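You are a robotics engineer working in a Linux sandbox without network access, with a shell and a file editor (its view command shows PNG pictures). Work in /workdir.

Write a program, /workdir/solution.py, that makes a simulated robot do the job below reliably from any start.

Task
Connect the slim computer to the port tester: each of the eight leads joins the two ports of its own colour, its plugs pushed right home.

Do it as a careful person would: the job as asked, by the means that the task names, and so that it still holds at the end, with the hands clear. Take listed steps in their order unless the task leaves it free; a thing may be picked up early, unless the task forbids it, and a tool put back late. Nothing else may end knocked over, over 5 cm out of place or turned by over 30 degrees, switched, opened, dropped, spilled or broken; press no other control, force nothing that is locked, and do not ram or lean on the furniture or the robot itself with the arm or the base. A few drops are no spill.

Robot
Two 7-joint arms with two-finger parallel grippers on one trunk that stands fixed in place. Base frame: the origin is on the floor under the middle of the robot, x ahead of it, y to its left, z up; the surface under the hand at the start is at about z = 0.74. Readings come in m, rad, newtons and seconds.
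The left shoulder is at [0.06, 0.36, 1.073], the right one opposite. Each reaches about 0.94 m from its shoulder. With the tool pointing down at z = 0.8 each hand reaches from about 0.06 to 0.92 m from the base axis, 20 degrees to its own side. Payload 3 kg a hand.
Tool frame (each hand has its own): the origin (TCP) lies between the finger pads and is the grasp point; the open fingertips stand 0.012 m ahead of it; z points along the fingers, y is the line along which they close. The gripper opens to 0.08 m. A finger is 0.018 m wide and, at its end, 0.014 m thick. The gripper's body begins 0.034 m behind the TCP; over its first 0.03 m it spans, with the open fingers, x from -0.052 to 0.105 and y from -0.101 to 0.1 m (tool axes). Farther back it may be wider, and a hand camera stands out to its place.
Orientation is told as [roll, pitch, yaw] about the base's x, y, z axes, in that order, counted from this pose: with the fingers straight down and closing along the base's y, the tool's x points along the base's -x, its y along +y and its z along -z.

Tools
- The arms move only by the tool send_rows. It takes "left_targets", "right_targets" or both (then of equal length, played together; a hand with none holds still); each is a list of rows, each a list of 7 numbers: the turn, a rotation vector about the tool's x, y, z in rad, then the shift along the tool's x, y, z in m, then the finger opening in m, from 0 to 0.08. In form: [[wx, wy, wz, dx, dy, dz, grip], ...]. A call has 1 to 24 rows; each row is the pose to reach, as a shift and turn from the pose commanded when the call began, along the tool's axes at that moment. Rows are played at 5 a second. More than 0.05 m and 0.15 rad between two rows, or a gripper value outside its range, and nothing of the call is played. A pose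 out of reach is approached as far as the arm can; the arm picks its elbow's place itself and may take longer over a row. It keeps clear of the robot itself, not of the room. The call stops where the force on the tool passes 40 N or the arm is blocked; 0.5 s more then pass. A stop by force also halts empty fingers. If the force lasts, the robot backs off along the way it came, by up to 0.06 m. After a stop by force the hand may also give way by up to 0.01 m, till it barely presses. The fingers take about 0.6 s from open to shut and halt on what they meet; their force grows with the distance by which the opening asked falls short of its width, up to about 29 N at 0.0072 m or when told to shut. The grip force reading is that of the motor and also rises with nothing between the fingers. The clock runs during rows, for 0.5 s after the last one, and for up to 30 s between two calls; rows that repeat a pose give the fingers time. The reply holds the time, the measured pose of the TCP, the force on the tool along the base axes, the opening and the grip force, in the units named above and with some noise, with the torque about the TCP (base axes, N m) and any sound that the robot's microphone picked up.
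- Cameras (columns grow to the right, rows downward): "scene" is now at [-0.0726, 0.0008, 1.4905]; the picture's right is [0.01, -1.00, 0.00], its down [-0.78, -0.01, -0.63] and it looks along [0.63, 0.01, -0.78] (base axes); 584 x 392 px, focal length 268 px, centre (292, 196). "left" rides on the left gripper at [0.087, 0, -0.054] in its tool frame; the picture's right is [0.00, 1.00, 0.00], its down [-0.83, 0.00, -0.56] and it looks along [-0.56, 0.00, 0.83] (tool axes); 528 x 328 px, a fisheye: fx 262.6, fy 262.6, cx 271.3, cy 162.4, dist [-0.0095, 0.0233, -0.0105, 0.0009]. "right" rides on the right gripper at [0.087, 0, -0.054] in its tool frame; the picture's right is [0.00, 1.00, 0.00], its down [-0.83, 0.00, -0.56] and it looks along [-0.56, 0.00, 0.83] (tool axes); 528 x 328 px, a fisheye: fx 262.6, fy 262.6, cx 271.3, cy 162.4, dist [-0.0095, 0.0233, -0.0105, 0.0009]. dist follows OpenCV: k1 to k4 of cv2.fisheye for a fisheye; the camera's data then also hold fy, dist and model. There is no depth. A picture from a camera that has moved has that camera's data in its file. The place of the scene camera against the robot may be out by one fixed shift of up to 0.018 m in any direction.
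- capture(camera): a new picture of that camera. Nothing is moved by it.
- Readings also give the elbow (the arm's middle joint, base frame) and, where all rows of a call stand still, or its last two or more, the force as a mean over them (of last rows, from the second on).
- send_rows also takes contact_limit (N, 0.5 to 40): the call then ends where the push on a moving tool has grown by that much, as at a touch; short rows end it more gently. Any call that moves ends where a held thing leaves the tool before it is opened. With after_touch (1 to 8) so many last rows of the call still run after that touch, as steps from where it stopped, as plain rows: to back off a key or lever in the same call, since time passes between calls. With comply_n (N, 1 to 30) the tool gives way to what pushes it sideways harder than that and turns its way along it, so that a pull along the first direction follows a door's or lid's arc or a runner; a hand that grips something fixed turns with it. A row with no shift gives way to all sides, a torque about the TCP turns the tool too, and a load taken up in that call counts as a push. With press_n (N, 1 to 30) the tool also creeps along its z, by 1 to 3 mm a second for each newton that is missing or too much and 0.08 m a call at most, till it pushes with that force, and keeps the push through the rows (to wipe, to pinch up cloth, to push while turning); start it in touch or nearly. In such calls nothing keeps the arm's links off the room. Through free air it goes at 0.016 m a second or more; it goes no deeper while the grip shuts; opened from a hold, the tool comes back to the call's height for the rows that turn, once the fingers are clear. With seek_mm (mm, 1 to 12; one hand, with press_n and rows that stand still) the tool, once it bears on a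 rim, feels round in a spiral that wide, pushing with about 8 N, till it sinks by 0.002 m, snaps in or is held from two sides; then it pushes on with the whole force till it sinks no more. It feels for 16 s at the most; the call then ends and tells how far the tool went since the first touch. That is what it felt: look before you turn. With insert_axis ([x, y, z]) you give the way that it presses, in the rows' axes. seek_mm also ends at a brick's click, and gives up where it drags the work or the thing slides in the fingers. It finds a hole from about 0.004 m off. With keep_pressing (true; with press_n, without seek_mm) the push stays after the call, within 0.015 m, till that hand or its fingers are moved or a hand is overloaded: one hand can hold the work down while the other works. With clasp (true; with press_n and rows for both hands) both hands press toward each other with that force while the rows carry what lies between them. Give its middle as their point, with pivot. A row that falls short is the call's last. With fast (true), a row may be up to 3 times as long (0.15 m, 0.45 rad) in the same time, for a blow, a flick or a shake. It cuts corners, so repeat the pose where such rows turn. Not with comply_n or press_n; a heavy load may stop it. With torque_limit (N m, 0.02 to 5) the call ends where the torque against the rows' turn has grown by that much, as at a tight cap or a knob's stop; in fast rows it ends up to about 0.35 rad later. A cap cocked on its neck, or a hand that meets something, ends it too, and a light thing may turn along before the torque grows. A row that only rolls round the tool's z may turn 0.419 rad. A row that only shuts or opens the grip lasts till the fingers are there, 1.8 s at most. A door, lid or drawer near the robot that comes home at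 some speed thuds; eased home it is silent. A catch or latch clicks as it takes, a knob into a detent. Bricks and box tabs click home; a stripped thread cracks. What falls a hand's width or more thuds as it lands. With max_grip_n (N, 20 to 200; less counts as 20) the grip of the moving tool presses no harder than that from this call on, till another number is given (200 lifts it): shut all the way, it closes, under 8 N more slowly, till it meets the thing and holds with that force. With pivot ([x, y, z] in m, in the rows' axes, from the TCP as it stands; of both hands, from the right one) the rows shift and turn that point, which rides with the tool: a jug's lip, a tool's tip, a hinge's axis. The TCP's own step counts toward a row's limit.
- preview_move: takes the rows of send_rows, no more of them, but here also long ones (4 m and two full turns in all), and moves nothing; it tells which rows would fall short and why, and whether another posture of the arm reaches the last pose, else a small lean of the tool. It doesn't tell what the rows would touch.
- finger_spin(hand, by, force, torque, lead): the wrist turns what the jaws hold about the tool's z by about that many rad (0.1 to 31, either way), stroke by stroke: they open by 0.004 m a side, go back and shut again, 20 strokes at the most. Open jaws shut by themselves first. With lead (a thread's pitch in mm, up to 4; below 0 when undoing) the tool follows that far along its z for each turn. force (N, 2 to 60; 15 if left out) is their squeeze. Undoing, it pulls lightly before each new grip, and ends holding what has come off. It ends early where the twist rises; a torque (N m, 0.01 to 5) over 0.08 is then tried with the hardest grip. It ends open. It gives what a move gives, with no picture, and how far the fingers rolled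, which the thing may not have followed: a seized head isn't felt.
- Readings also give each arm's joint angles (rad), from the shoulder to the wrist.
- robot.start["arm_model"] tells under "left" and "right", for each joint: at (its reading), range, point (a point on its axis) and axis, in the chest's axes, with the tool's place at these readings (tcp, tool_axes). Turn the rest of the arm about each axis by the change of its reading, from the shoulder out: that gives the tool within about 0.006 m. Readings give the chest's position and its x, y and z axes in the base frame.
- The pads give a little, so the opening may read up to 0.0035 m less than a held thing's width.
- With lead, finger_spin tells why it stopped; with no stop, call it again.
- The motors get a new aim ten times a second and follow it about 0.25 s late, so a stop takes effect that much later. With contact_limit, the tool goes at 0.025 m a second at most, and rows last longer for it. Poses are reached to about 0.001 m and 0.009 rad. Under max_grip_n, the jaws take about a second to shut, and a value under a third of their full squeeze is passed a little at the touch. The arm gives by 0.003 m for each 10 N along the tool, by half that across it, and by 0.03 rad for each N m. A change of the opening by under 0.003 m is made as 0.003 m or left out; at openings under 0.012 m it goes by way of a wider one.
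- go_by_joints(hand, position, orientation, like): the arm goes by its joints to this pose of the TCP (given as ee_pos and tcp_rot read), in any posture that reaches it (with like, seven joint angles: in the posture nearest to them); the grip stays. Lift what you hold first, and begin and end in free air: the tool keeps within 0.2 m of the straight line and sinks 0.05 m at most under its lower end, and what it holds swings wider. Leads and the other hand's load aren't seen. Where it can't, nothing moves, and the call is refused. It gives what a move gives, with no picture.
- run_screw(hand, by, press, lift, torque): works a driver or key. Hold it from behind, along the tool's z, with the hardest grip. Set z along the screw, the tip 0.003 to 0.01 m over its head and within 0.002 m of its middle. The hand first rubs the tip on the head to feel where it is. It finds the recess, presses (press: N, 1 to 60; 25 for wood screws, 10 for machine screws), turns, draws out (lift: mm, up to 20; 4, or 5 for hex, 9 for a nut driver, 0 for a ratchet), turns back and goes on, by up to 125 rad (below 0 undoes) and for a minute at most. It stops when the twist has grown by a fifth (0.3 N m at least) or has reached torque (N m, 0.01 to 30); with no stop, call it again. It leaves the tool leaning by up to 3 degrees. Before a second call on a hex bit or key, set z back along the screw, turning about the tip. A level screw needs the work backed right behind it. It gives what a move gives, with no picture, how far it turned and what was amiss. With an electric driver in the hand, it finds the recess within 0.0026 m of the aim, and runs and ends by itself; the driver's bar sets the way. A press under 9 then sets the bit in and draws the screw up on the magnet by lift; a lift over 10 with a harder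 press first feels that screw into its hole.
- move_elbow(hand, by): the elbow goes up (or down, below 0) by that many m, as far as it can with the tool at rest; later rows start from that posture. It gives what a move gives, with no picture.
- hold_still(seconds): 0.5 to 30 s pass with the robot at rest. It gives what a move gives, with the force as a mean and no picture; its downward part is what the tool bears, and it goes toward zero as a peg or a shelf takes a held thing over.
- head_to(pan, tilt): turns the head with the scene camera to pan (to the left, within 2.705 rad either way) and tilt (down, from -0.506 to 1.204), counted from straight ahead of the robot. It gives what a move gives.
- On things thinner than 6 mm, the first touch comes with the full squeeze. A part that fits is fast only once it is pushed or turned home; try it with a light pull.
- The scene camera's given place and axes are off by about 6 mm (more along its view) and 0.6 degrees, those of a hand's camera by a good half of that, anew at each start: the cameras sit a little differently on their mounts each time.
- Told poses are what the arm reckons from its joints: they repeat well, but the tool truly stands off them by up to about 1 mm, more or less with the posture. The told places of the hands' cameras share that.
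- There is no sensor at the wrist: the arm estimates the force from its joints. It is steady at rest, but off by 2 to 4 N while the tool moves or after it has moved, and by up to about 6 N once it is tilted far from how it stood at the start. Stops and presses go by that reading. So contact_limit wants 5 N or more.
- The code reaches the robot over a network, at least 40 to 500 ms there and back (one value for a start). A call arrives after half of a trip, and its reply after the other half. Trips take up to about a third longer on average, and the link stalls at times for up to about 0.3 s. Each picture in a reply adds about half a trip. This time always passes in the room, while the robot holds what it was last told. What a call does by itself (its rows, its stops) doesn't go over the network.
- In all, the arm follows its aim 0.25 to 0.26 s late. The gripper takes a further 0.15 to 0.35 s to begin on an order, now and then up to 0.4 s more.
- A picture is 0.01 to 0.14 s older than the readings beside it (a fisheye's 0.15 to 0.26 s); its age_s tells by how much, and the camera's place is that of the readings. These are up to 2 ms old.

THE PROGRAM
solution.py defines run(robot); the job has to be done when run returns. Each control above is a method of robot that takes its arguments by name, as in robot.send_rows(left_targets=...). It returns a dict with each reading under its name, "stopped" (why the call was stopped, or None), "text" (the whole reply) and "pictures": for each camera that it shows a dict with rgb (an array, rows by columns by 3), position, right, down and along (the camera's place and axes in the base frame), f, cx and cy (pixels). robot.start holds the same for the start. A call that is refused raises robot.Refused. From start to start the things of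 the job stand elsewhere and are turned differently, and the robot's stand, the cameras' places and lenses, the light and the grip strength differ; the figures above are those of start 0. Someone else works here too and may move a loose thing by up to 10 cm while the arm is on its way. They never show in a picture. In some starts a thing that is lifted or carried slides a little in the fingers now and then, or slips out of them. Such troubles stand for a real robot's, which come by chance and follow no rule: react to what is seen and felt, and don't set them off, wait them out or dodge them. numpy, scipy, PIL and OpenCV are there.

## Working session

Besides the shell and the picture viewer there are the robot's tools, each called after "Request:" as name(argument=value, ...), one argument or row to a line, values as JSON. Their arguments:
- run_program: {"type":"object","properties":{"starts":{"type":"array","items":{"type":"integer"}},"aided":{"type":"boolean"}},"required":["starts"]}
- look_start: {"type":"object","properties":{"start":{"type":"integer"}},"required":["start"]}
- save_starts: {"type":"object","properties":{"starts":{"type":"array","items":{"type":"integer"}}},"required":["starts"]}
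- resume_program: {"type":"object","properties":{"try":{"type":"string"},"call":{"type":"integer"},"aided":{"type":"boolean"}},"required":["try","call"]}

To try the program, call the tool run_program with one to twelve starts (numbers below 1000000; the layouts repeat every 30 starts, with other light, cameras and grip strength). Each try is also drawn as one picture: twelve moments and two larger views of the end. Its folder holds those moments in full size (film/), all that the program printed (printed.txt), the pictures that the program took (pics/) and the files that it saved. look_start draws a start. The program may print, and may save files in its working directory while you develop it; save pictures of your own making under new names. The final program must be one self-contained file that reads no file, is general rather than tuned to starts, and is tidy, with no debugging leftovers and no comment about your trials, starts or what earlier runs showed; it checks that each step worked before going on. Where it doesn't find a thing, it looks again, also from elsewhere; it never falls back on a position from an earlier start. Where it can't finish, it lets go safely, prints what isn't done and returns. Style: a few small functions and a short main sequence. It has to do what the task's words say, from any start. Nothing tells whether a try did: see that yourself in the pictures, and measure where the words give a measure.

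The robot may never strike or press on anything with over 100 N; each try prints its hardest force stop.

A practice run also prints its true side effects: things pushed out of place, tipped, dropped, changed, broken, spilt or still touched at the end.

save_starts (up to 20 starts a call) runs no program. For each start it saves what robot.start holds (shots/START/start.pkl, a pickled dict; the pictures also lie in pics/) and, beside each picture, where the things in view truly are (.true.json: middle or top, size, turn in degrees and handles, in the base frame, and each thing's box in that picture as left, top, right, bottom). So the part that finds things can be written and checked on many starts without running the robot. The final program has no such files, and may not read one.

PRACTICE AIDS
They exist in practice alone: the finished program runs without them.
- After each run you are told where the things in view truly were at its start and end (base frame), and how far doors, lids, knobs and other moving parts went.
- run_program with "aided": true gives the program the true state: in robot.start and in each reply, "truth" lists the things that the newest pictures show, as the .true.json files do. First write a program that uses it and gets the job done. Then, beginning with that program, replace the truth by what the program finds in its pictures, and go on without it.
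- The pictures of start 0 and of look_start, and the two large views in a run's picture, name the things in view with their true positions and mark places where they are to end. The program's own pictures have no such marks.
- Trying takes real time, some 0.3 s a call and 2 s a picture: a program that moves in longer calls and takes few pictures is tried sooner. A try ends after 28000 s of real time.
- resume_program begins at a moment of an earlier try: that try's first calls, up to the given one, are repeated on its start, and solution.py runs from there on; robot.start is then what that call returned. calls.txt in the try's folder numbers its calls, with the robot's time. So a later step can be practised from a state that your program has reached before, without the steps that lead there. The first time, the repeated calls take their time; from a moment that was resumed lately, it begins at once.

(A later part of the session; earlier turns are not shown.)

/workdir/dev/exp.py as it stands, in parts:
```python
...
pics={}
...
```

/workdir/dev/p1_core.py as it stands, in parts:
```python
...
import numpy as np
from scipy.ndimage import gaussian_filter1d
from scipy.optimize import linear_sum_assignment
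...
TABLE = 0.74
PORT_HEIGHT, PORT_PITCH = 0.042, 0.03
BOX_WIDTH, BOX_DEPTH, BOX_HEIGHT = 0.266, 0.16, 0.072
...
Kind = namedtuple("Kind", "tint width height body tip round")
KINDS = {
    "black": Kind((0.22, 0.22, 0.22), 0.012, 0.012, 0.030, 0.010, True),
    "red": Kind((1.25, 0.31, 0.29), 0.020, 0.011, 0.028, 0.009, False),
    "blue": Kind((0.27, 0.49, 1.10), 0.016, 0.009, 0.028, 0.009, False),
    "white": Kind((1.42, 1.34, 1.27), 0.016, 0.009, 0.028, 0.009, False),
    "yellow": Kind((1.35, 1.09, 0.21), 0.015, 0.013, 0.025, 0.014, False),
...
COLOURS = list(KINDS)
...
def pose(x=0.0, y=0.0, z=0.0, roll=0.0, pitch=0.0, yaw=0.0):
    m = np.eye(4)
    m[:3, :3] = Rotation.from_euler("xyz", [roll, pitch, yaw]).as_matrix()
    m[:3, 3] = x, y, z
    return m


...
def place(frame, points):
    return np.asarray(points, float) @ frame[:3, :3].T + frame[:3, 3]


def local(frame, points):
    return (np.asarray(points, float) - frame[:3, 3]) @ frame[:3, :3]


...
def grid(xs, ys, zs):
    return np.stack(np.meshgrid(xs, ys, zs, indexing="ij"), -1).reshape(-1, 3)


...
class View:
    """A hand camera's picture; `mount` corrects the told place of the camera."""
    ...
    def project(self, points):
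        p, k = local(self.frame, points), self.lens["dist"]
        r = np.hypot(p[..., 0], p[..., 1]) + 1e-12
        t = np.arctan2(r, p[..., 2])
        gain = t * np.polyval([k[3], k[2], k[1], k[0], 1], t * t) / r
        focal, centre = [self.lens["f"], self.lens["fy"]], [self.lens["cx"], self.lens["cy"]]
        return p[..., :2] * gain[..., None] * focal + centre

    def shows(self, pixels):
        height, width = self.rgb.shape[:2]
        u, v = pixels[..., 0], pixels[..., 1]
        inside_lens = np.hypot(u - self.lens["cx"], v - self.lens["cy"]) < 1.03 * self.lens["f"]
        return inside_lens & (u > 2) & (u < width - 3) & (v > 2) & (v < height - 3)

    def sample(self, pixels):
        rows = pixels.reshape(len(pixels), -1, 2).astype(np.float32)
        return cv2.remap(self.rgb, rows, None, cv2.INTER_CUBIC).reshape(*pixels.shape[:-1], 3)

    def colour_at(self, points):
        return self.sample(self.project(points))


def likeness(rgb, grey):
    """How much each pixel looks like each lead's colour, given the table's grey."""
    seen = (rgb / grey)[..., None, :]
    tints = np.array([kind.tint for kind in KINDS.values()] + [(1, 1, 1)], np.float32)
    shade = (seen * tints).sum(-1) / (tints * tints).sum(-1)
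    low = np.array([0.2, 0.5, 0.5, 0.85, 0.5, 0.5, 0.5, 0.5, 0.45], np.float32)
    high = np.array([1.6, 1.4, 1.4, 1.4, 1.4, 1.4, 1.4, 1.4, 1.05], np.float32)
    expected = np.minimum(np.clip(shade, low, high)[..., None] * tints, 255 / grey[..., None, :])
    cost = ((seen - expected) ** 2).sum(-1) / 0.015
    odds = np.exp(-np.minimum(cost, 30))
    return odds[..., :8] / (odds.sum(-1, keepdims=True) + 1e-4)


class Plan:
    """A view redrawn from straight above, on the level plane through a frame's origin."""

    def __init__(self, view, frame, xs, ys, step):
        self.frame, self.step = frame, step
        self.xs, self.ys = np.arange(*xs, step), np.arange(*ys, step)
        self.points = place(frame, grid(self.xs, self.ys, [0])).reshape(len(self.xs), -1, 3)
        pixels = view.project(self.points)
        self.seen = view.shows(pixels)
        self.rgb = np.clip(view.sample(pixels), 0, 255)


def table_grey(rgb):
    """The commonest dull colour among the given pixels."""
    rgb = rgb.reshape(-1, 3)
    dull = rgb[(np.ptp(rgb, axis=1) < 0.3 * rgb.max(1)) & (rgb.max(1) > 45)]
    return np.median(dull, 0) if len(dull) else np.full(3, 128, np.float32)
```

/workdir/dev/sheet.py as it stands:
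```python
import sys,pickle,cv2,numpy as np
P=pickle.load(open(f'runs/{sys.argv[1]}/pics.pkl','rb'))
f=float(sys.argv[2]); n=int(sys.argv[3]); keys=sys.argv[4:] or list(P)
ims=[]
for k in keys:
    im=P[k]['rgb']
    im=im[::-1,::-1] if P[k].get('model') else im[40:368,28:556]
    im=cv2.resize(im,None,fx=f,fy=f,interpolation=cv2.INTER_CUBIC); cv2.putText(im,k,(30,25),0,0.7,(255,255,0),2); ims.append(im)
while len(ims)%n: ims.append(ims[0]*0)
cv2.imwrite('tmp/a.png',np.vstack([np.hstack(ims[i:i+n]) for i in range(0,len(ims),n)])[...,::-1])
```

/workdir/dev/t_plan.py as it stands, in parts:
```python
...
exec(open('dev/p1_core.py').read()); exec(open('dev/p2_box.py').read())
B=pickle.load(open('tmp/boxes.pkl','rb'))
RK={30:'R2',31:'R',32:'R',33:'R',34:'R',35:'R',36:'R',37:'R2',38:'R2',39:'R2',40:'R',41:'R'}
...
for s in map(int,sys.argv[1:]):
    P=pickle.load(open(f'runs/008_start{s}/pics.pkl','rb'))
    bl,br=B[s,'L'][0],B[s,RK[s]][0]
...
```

View /workdir/tmp/b.png

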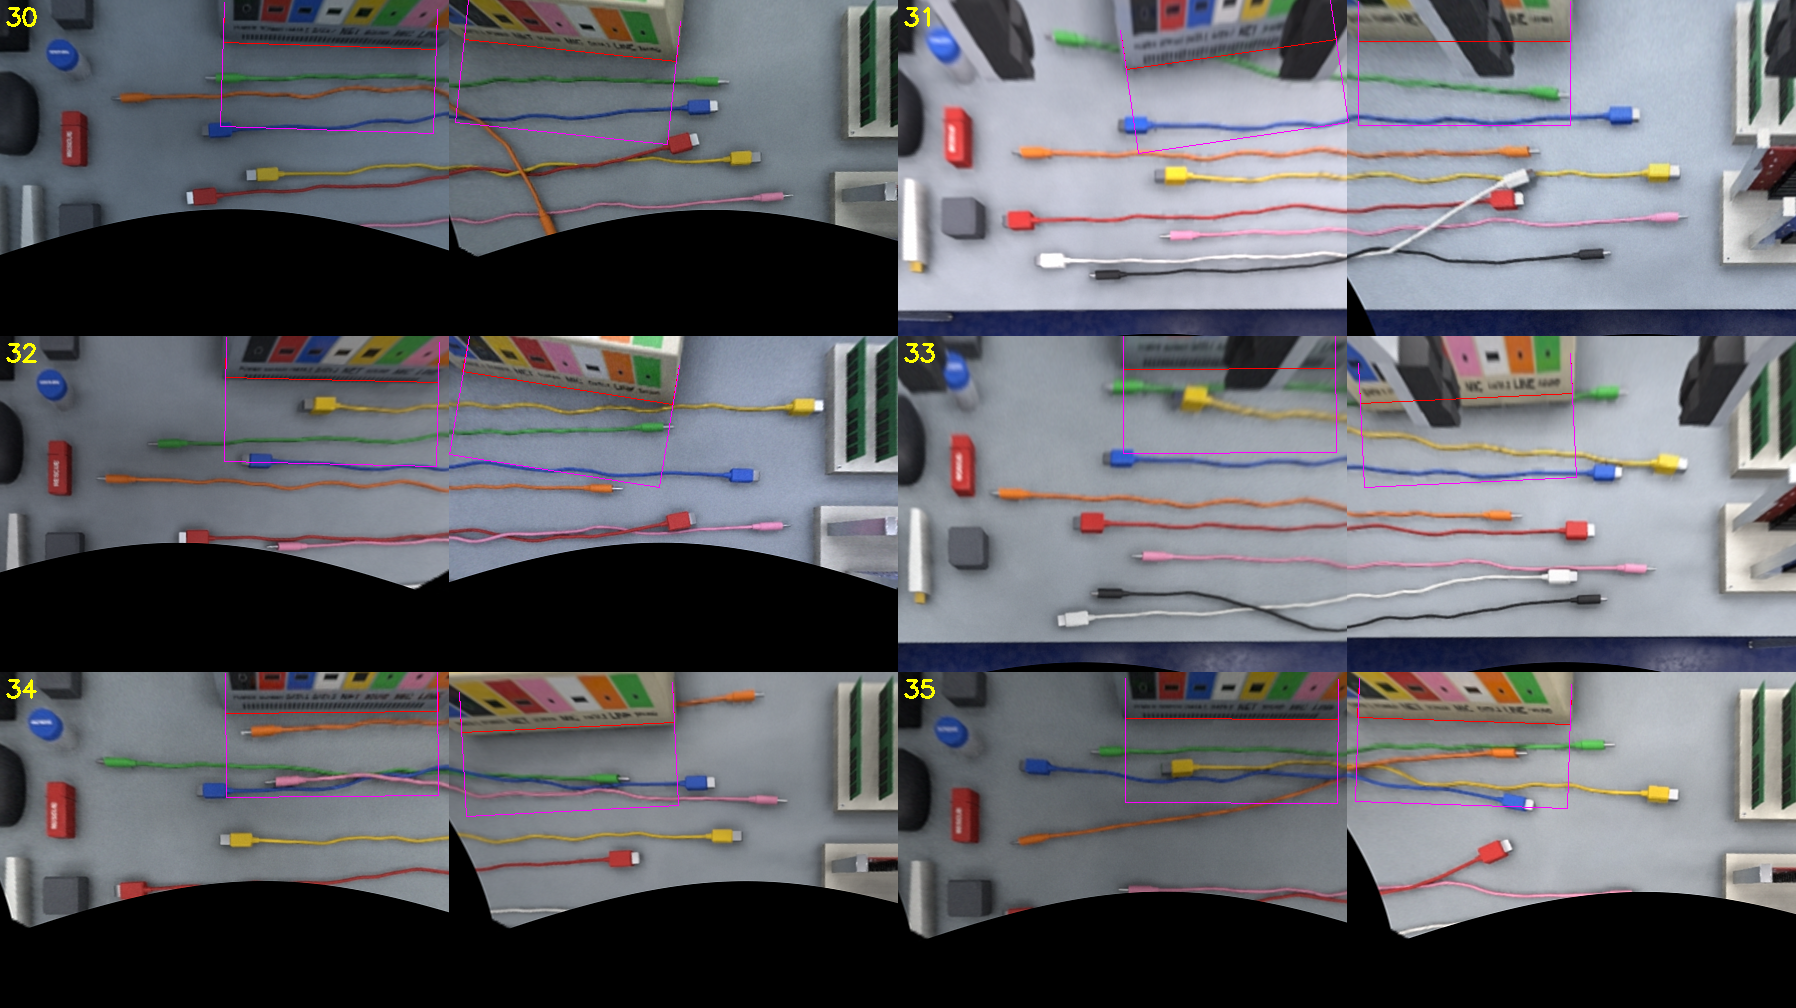

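View /workdir/tmp/a.png

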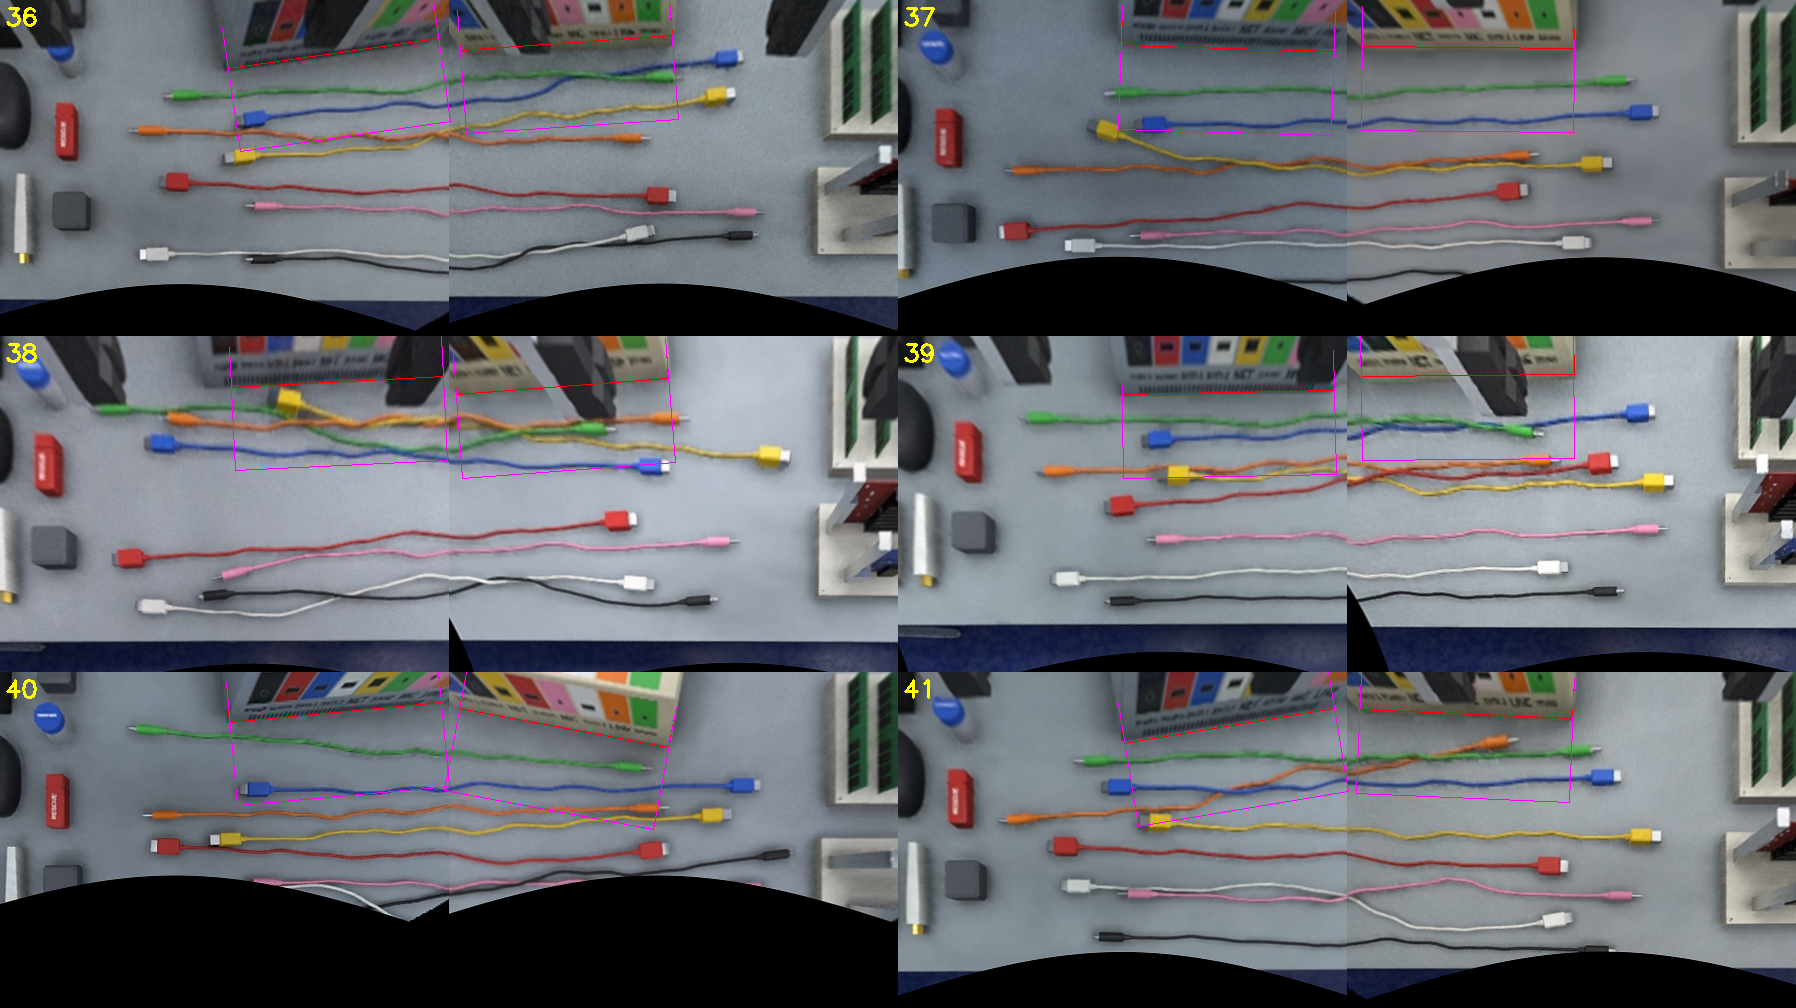

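```bash
cd /workdir; python3 -c "
import pickle
for r in ('003_start0','006_start0','007_start0'): print(r,list(pickle.load(open(f'runs/{r}/pics.pkl','rb'))))
"; python3 dev/sheet.py 007_start0 1.1 3
```

```text
003_start0 ['a', 'b', 'c', 'd', 'e', 'f', 'g', 'h', 'i', 'j', 'k', 'l', 's']
006_start0 ['pre', 'down', 'shut', 'front', 'side', 'in', 'sidein', 'after', 'sideafter']
007_start0 ['pre', 'down', 'shut', 'front', 'side', 'in', 'sidein', 'after']
```

View /workdir/tmp/a.png

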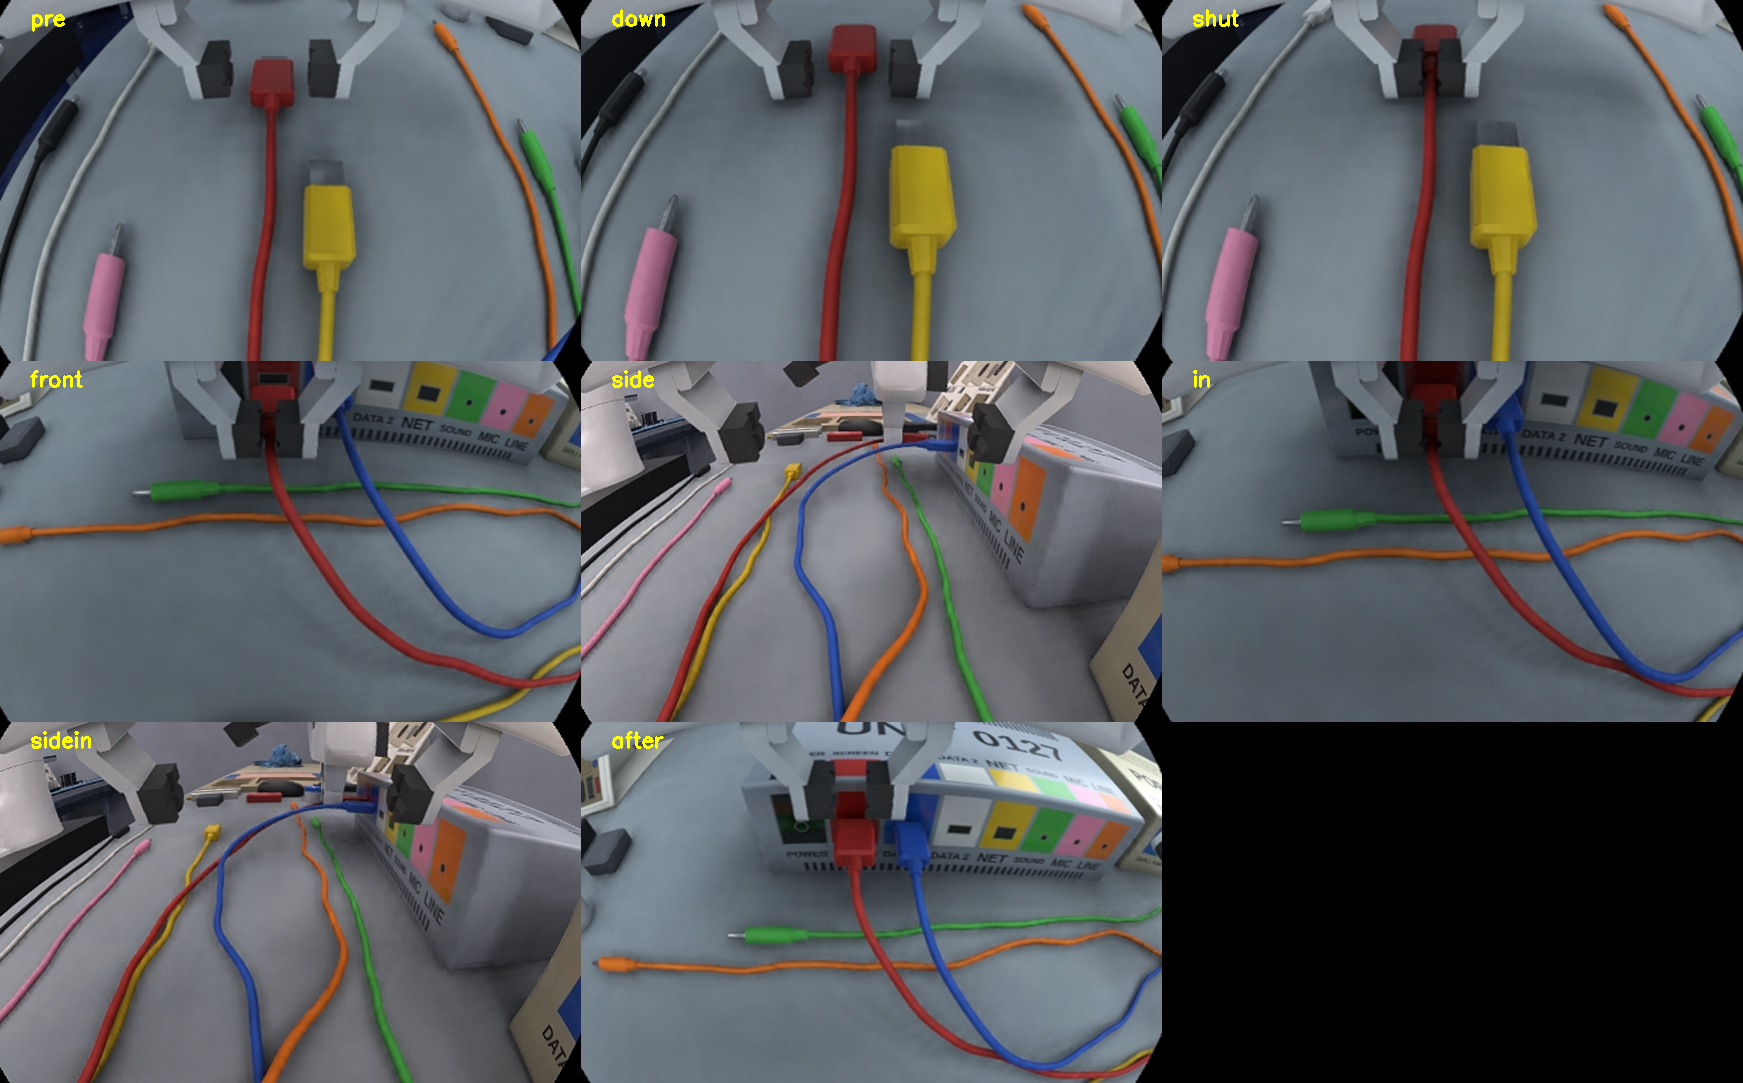

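```bash
cd /workdir; cat > dev/p3_plug.py <<'E'
# ---------------------------------------------------------------- the leads

Plug = namedtuple("Plug", "colour frame score")


def hidden_by(view, frame, xs, ys, zs):
    """Which pixels a cuboid covers."""
    mask = np.zeros(view.rgb.shape[:2], np.uint8)
    for low, high in zip(ys[:-1], ys[1:]):
        corners = view.project(place(frame, grid(xs, [low, high], zs)))
        cv2.fillConvexPoly(mask, cv2.convexHull(np.int32(np.round(corners))), 1)
    return mask > 0


class Plan:
    """A view redrawn from straight above: what colour of lead, if any, lies where on the table."""

    def __init__(self, view, frame, xs, ys, step, hidden):
        self.frame, self.step, self.corner = frame, step, np.array([xs[0], ys[0]])
        xs, ys = np.arange(*xs, step), np.arange(*ys, step)
        self.points = place(frame, grid(xs, ys, [0])).reshape(len(xs), -1, 3)
        pixels = view.project(self.points)
        self.seen = view.shows(pixels)
        u, v = pixels[self.seen].T.astype(int)
        self.seen[self.seen] = ~hidden[v, u]
        self.rgb = np.clip(view.sample(pixels), 0, 255)
        grey = table_grey(self.rgb[self.seen])
        light = np.where(self.seen, self.rgb.sum(-1) / grey.sum(), 1).clip(0.6, 1.4)
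        coarse = cv2.resize(np.uint8(light * 128), None, fx=step / 0.004, fy=step / 0.004, interpolation=cv2.INTER_AREA)
        light = cv2.resize(cv2.medianBlur(coarse, 15), light.shape[::-1]).astype(np.float32) / 128
        self.like = likeness(self.rgb, light[..., None] * grey) * self.seen[..., None]

    def read(self, layer, points):
        cells = ((local(self.frame, points)[..., 1::-1] - self.corner[::-1]) / self.step).astype(np.float32)
        return cv2.remap(layer, cells.reshape(len(cells), -1, 2), None, cv2.INTER_LINEAR).reshape(points.shape[:-1])


def match_plug(plan, colour, middle):
    """The plug that best explains a thick spot of its colour."""
    kind, layer = KINDS[colour], np.ascontiguousarray(plan.like[..., COLOURS.index(colour)])
    xs, half = np.linspace(-kind.body / 2 + 0.002, kind.body / 2 - 0.002, 6), kind.width / 2
    body = grid(xs, np.linspace(0.002 - half, half - 0.002, 3), [0])
    flanks = grid(xs, [-half - 0.005, half + 0.005], [0])
    ahead = grid(kind.body / 2 + np.array([0.005, 0.012, 0.019]), [-0.003, 0, 0.003], [0])
    shoulders = grid(-kind.body / 2 - np.array([0.012, 0.018]), [-0.007, 0.007], [0])
    cable = grid(-kind.body / 2 - np.array([0.008, 0.016, 0.024, 0.032]), [-0.002, 0, 0.002], [0])
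    best = Plug(colour, pose(*middle), -1)
    for yaws, reach in ((np.arange(0, 6.28, 0.2), 0.008), (np.linspace(-0.12, 0.12, 9), 0.002)):
        frames = np.array([best.frame @ pose(yaw=yaw) for yaw in yaws])
        shifts = grid(np.linspace(-reach, reach, 7), np.linspace(-0.002, 0.002, 3), [0])

        def found(marks):
            points = np.einsum("fij,spj->fspi", frames[:, :3, :3], shifts[:, None] + marks) + best.frame[:3, 3]
            return plan.read(layer, points)

        trail = found(cable).reshape(len(yaws), -1, 4, 3).max(-1).mean(-1)
        score = (found(body).mean(-1) + 0.5 * trail - found(flanks).mean(-1)
                 - 0.7 * found(ahead).mean(-1) - 0.5 * found(shoulders).mean(-1))
        i, j = np.unravel_index(score.argmax(), score.shape)
        best = Plug(colour, frames[i] @ pose(*shifts[j]), float(score[i, j]))
    frame = best.frame @ pose(kind.body / 2)
    frame[2, 3] = TABLE + kind.height / 2
    return best._replace(frame=frame)


def find_plugs(plan, colours):
    plugs, cells = [], round(0.009 / plan.step) | 1
    for colour in colours:
        thick = cv2.blur(plan.like[..., COLOURS.index(colour)], (cells, cells))
        _, _, sizes, middles = cv2.connectedComponentsWithStats(np.uint8(thick > 0.62))
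        for size, (column, row) in zip(sizes[1:, 4] * plan.step ** 2, middles[1:]):
            if 1.5e-5 < size < 9e-4:
                plugs.append(match_plug(plan, colour, plan.points[round(row), round(column)]))
    return [plug for plug in plugs if plug.score > 0.5]
E
python3 - <<'E'
s=open('/workdir/dev/p1_core.py').read()
a=s.index('class Plan:'); b=s.index('def table_grey')
open('/workdir/dev/p1_core.py','w').write(s[:a]+s[b:])
E
cat > dev/t_plugs.py <<'E'
import pickle,time,sys
for f in ('p1_core','p2_box','p3_plug'): exec(open(f'dev/{f}.py').read())
np.set_printoptions(precision=3,suppress=True,linewidth=170)
B=pickle.load(open('tmp/boxes.pkl','rb'))
RK={30:'R2',31:'R',32:'R',33:'R',34:'R',35:'R',36:'R',37:'R2',38:'R2',39:'R2',40:'R',41:'R'}
ims=[]
for s in map(int,sys.argv[1:]):
    P=pickle.load(open(f'runs/008_start{s}/pics.pkl','rb'))
    bl,br=B[s,'L'][0],B[s,RK[s]][0]
    x0=(bl[0,3]+br[0,3])/2; y0=(bl[1,3]+br[1,3])/2; st=.001
    fr=pose(x0,y0,TABLE+.007); row=[]
    for k,ys in (('R2',(-.54,-.08)),('L2',(.08,.54))):
        t=time.time(); v=View(P[k],np.zeros(6)); tool=pose(*P[k]['tcp'],*P[k]['rot'])
        h=np.zeros(v.rgb.shape[:2],bool)
        for b in (bl,br): h|=hidden_by(v,b,[0,BOX_DEPTH],np.linspace(-.135,.135,5),[-PORT_HEIGHT+.004,TOP])
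        for sg in (1,-1): h|=hidden_by(v,tool,[-.011,.011],sg*np.array([.038,.068]),[-.014,.03])
        pl=Plan(v,fr,(-.33,.06),ys,st,h); pg=find_plugs(pl,COLOURS); t=time.time()-t
        im=(pl.rgb*(0.5+.5*pl.seen[...,None])).astype(np.uint8)
        tints=np.array([k.tint for k in KINDS.values()]); tints[0]=(0,1.4,1.4)
        im2=np.uint8(np.clip(pl.like@tints*170,0,255))
        im=np.ascontiguousarray(im[::-1,::-1]); im2=np.ascontiguousarray(im2[::-1,::-1])
        for p in pg:
            kd=KINDS[p.colour]
            q=local(fr,place(p.frame,[(0,kd.width/2,0),(-kd.body,kd.width/2,0),(-kd.body,-kd.width/2,0),(0,-kd.width/2,0),(kd.tip,0,0)]))
            uv=np.stack([im.shape[1]-1-(q[:,1]-ys[0])/st,im.shape[0]-1-(q[:,0]+.33)/st],1)
            cv2.polylines(im,[np.int32(uv*8)],True,(255,0,255),1,cv2.LINE_AA,3)
            cv2.putText(im,f'{p.colour[:3]}{p.score:.2f}',tuple(np.int32(uv[0]+(-20,-12))),0,.4,(0,0,0),1)
        row.append((im,im2))
    im=np.hstack([row[1][0],row[0][0],row[1][1],row[0][1]]); cv2.putText(im,f'{s} {t:.1f}s',(5,25),0,.8,(255,255,0),2); ims.append(im)
cv2.imwrite('tmp/a.png',np.vstack(ims)[...,::-1])
E
python3 dev/t_plugs.py 31 33 38 39
```

```text
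(no output)
```

View /workdir/tmp/a.png

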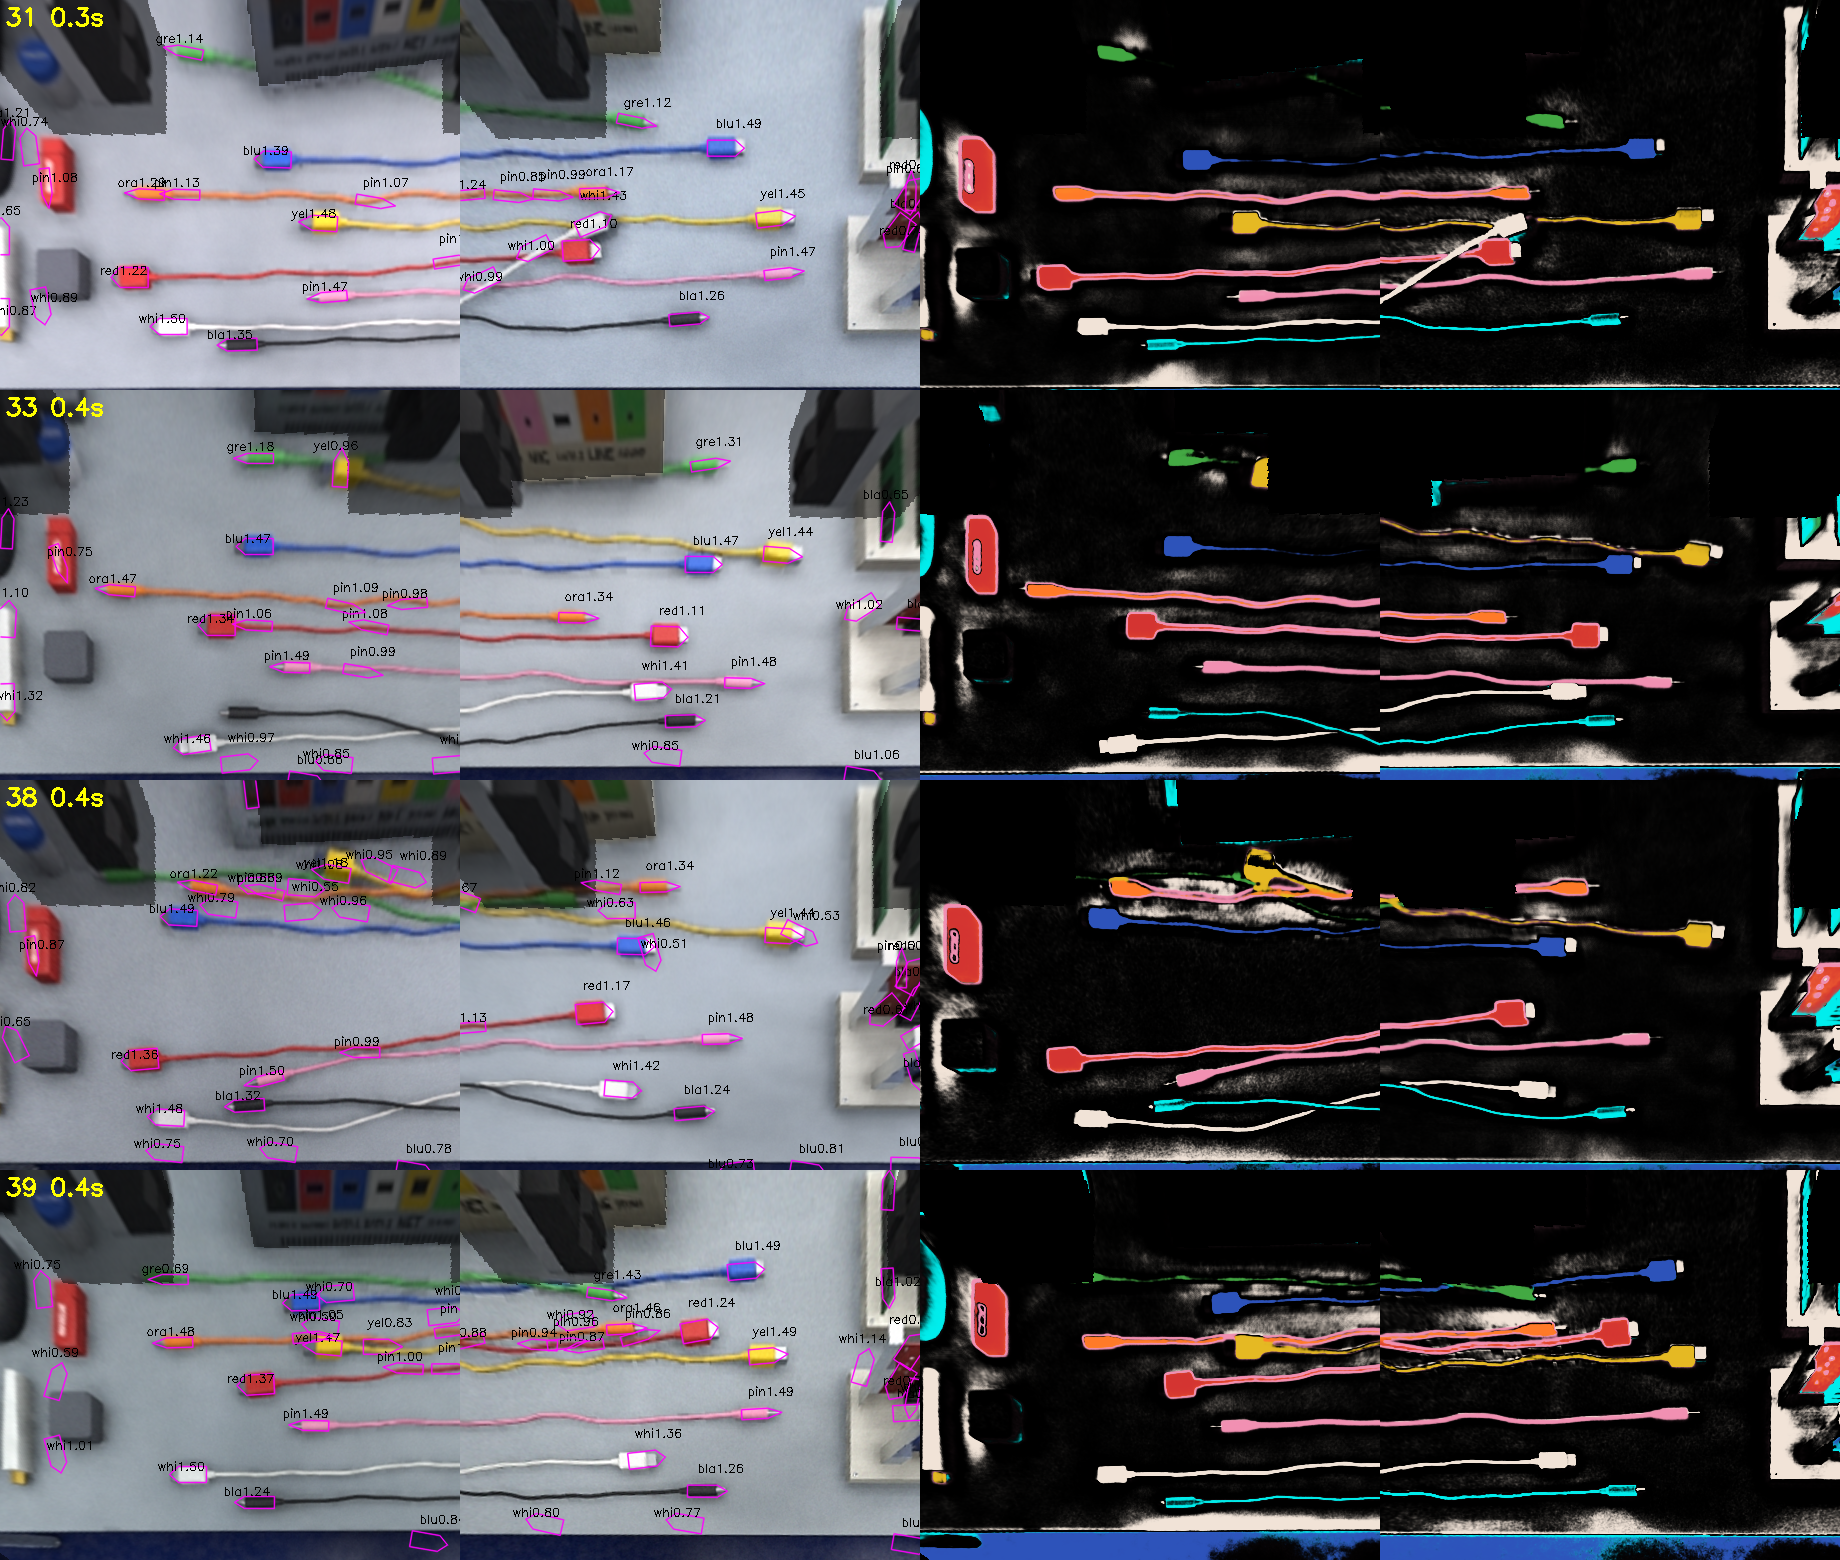

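```bash
cd /workdir; cat > dev/t_hue.py <<'E'
import pickle,time,sys
for f in ('p1_core','p2_box','p3_plug'): exec(open(f'dev/{f}.py').read())
np.set_printoptions(precision=2,suppress=True,linewidth=170)
B=pickle.load(open('tmp/boxes.pkl','rb'))
res={c:[] for c in COLOURS}; G=[]
for s in range(30,42):
    P=pickle.load(open(f'runs/008_start{s}/pics.pkl','rb'))
    bl=B[s,'L'][0]; fr=pose(bl[0,3],bl[1,3]-.15,TABLE+.007)
    for k,ys in (('R',(-.45,-.08)),('L',(.08,.46))):
        v=View(P[k],np.zeros(6)); h=np.zeros(v.rgb.shape[:2],bool)
        pl=Plan(v,fr,(-.31,-.02),ys,.001,h); pg=find_plugs(pl,COLOURS); grey=table_grey(pl.rgb[pl.seen]); G.append(grey)
        for c in COLOURS:
            q=[p for p in pg if p.colour==c and p.score>1.15]
            if q:
                p=max(q,key=lambda p:p.score); kd=KINDS[c]
                rgb=np.median(v.colour_at(place(p.frame,grid(np.linspace(-.02,-.006,6),[-.002,0,.002],[.003]))),0)/grey
                a,b=rgb[0]-(rgb[1]+rgb[2])/2,(rgb[1]-rgb[2])*.866
                res[c].append([*rgb,np.degrees(np.arctan2(b,a)),np.hypot(a,b),rgb.mean()])
for c in COLOURS:
    r=np.array(res[c]); print(c,len(r),'med',np.median(r,0),'min',r.min(0),'max',r.max(0))
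print(np.min(G,0),np.max(G,0))
E
python3 dev/t_hue.py
```

```text
black 16 med [ 0.34  0.33  0.33 -8.25  0.01  0.33] min [  0.31   0.29   0.3  -30.8    0.01   0.3 ] max [ 0.4   0.38  0.37 38.59  0.02  0.38]
red 13 med [1.34 0.42 0.38 1.79 0.92 0.72] min [1.23 0.37 0.35 1.29 0.87 0.65] max [1.44 0.49 0.46 2.2  1.02 0.8 ]
blue 18 med [   0.38    0.65    1.28 -136.66    0.79    0.76] min [   0.33    0.56    1.03 -140.15    0.49    0.66] max [   0.53    0.76    1.38 -135.18    0.88    0.89]
white 23 med [ 1.56  1.49  1.41 31.3   0.12  1.48] min [ 1.17  1.11  1.02 26.96  0.08  1.1 ] max [ 1.71  1.62  1.54 45.89  0.16  1.62]
yellow 18 med [ 1.63  1.32  0.31 46.61  1.17  1.08] min [ 1.48  1.18  0.22 45.54  1.    0.98] max [ 1.76  1.39  0.43 48.9   1.38  1.14]
green 17 med [  0.58   1.16   0.52 115.26   0.61   0.76] min [  0.49   0.94   0.43 113.42   0.49   0.62] max [  0.66   1.29   0.59 116.12   0.67   0.84]
pink 23 med [  1.52   0.94   1.11 -15.62   0.5    1.19] min [  1.16   0.82   0.64 -18.73   0.31   0.88] max [ 1.74  1.06  1.23 19.18  0.62  1.34]
orange 17 med [ 1.53  0.8   0.31 22.55  1.09  0.88] min [ 1.14  0.58  0.23 21.89  0.79  0.65] max [ 1.79  0.92  0.38 24.03  1.23  1.03]
[ 99.93 113.   120.08] [216.91 229.43 248.56]
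```

```bash
cd /workdir; python3 - <<'E'
import re
s=open('/workdir/dev/p1_core.py').read()
for c,t in dict(black=(.34,.33,.33),red=(1.34,.42,.38),blue=(.38,.63,1.23),white=(1.55,1.49,1.41),yellow=(1.62,1.32,.31),green=(.58,1.16,.52),pink=(1.52,.98,1.14),orange=(1.53,.8,.32)).items():
    s=re.sub(r'"%s": Kind\(\([^)]*\)'%c,'"%s": Kind((%.2f, %.2f, %.2f)'%(c,*t),s)
a=s.index('def likeness'); b=s.index('def table_grey')
s=s[:a]+'''def ramp(value, zero, one):
    return np.clip((value - zero) / (one - zero), 0, 1)


def chroma(rgb):
    """Hue and saturation as the angle and length of a complex number."""
    return np.asarray(rgb, np.float32) @ np.exp(2j * np.pi / 3 * np.arange(3)).astype(np.complex64)


def likeness(rgb, grey):
    """How much each pixel looks like each lead's colour, given the table's grey."""
    seen = rgb / grey
    share = chroma(seen)[..., None] / chroma([kind.tint for kind in KINDS.values()])
    like = ramp(abs(np.angle(share)), 0.27, 0.14) * ramp(abs(share), 0.2, 0.5)
    white = np.minimum(KINDS["white"].tint[0], 255 / grey[..., 0]).clip(1.08) - 1
    dull = ramp(abs(chroma(seen)) / (seen.mean(-1) + 0.3), 0.22, 0.14)
    like[..., COLOURS.index("white")] = dull * ramp((seen[..., 0] - 1) / white, 0.3, 0.6)
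    like[..., COLOURS.index("black")] = dull * ramp(seen.mean(-1), 0.62, 0.48)
    return like.astype(np.float32)


'''+s[b:]
s=s.replace("from scipy.ndimage import gaussian_filter1d","from scipy.ndimage import gaussian_filter1d, percentile_filter")
open('/workdir/dev/p1_core.py','w').write(s)
s=open('/workdir/dev/p3_plug.py').read()
a=s.index('        light = np.where'); b=s.index('        self.like =')
s=s[:a]+'''        light = np.where(self.seen & (abs(chroma(self.rgb / grey)) < 0.06), self.rgb[..., 0] / grey[0], 1)
        sparse = percentile_filter(light[::8, ::8], 65, 13).clip(0.7, 1.3)
        light = cv2.resize(cv2.blur(sparse, (5, 5)), light.shape[::-1])
'''+s[b:]
open('/workdir/dev/p3_plug.py','w').write(s)
E
python3 dev/t_plugs.py 31 36 38 39
```

```text
(no output)
```

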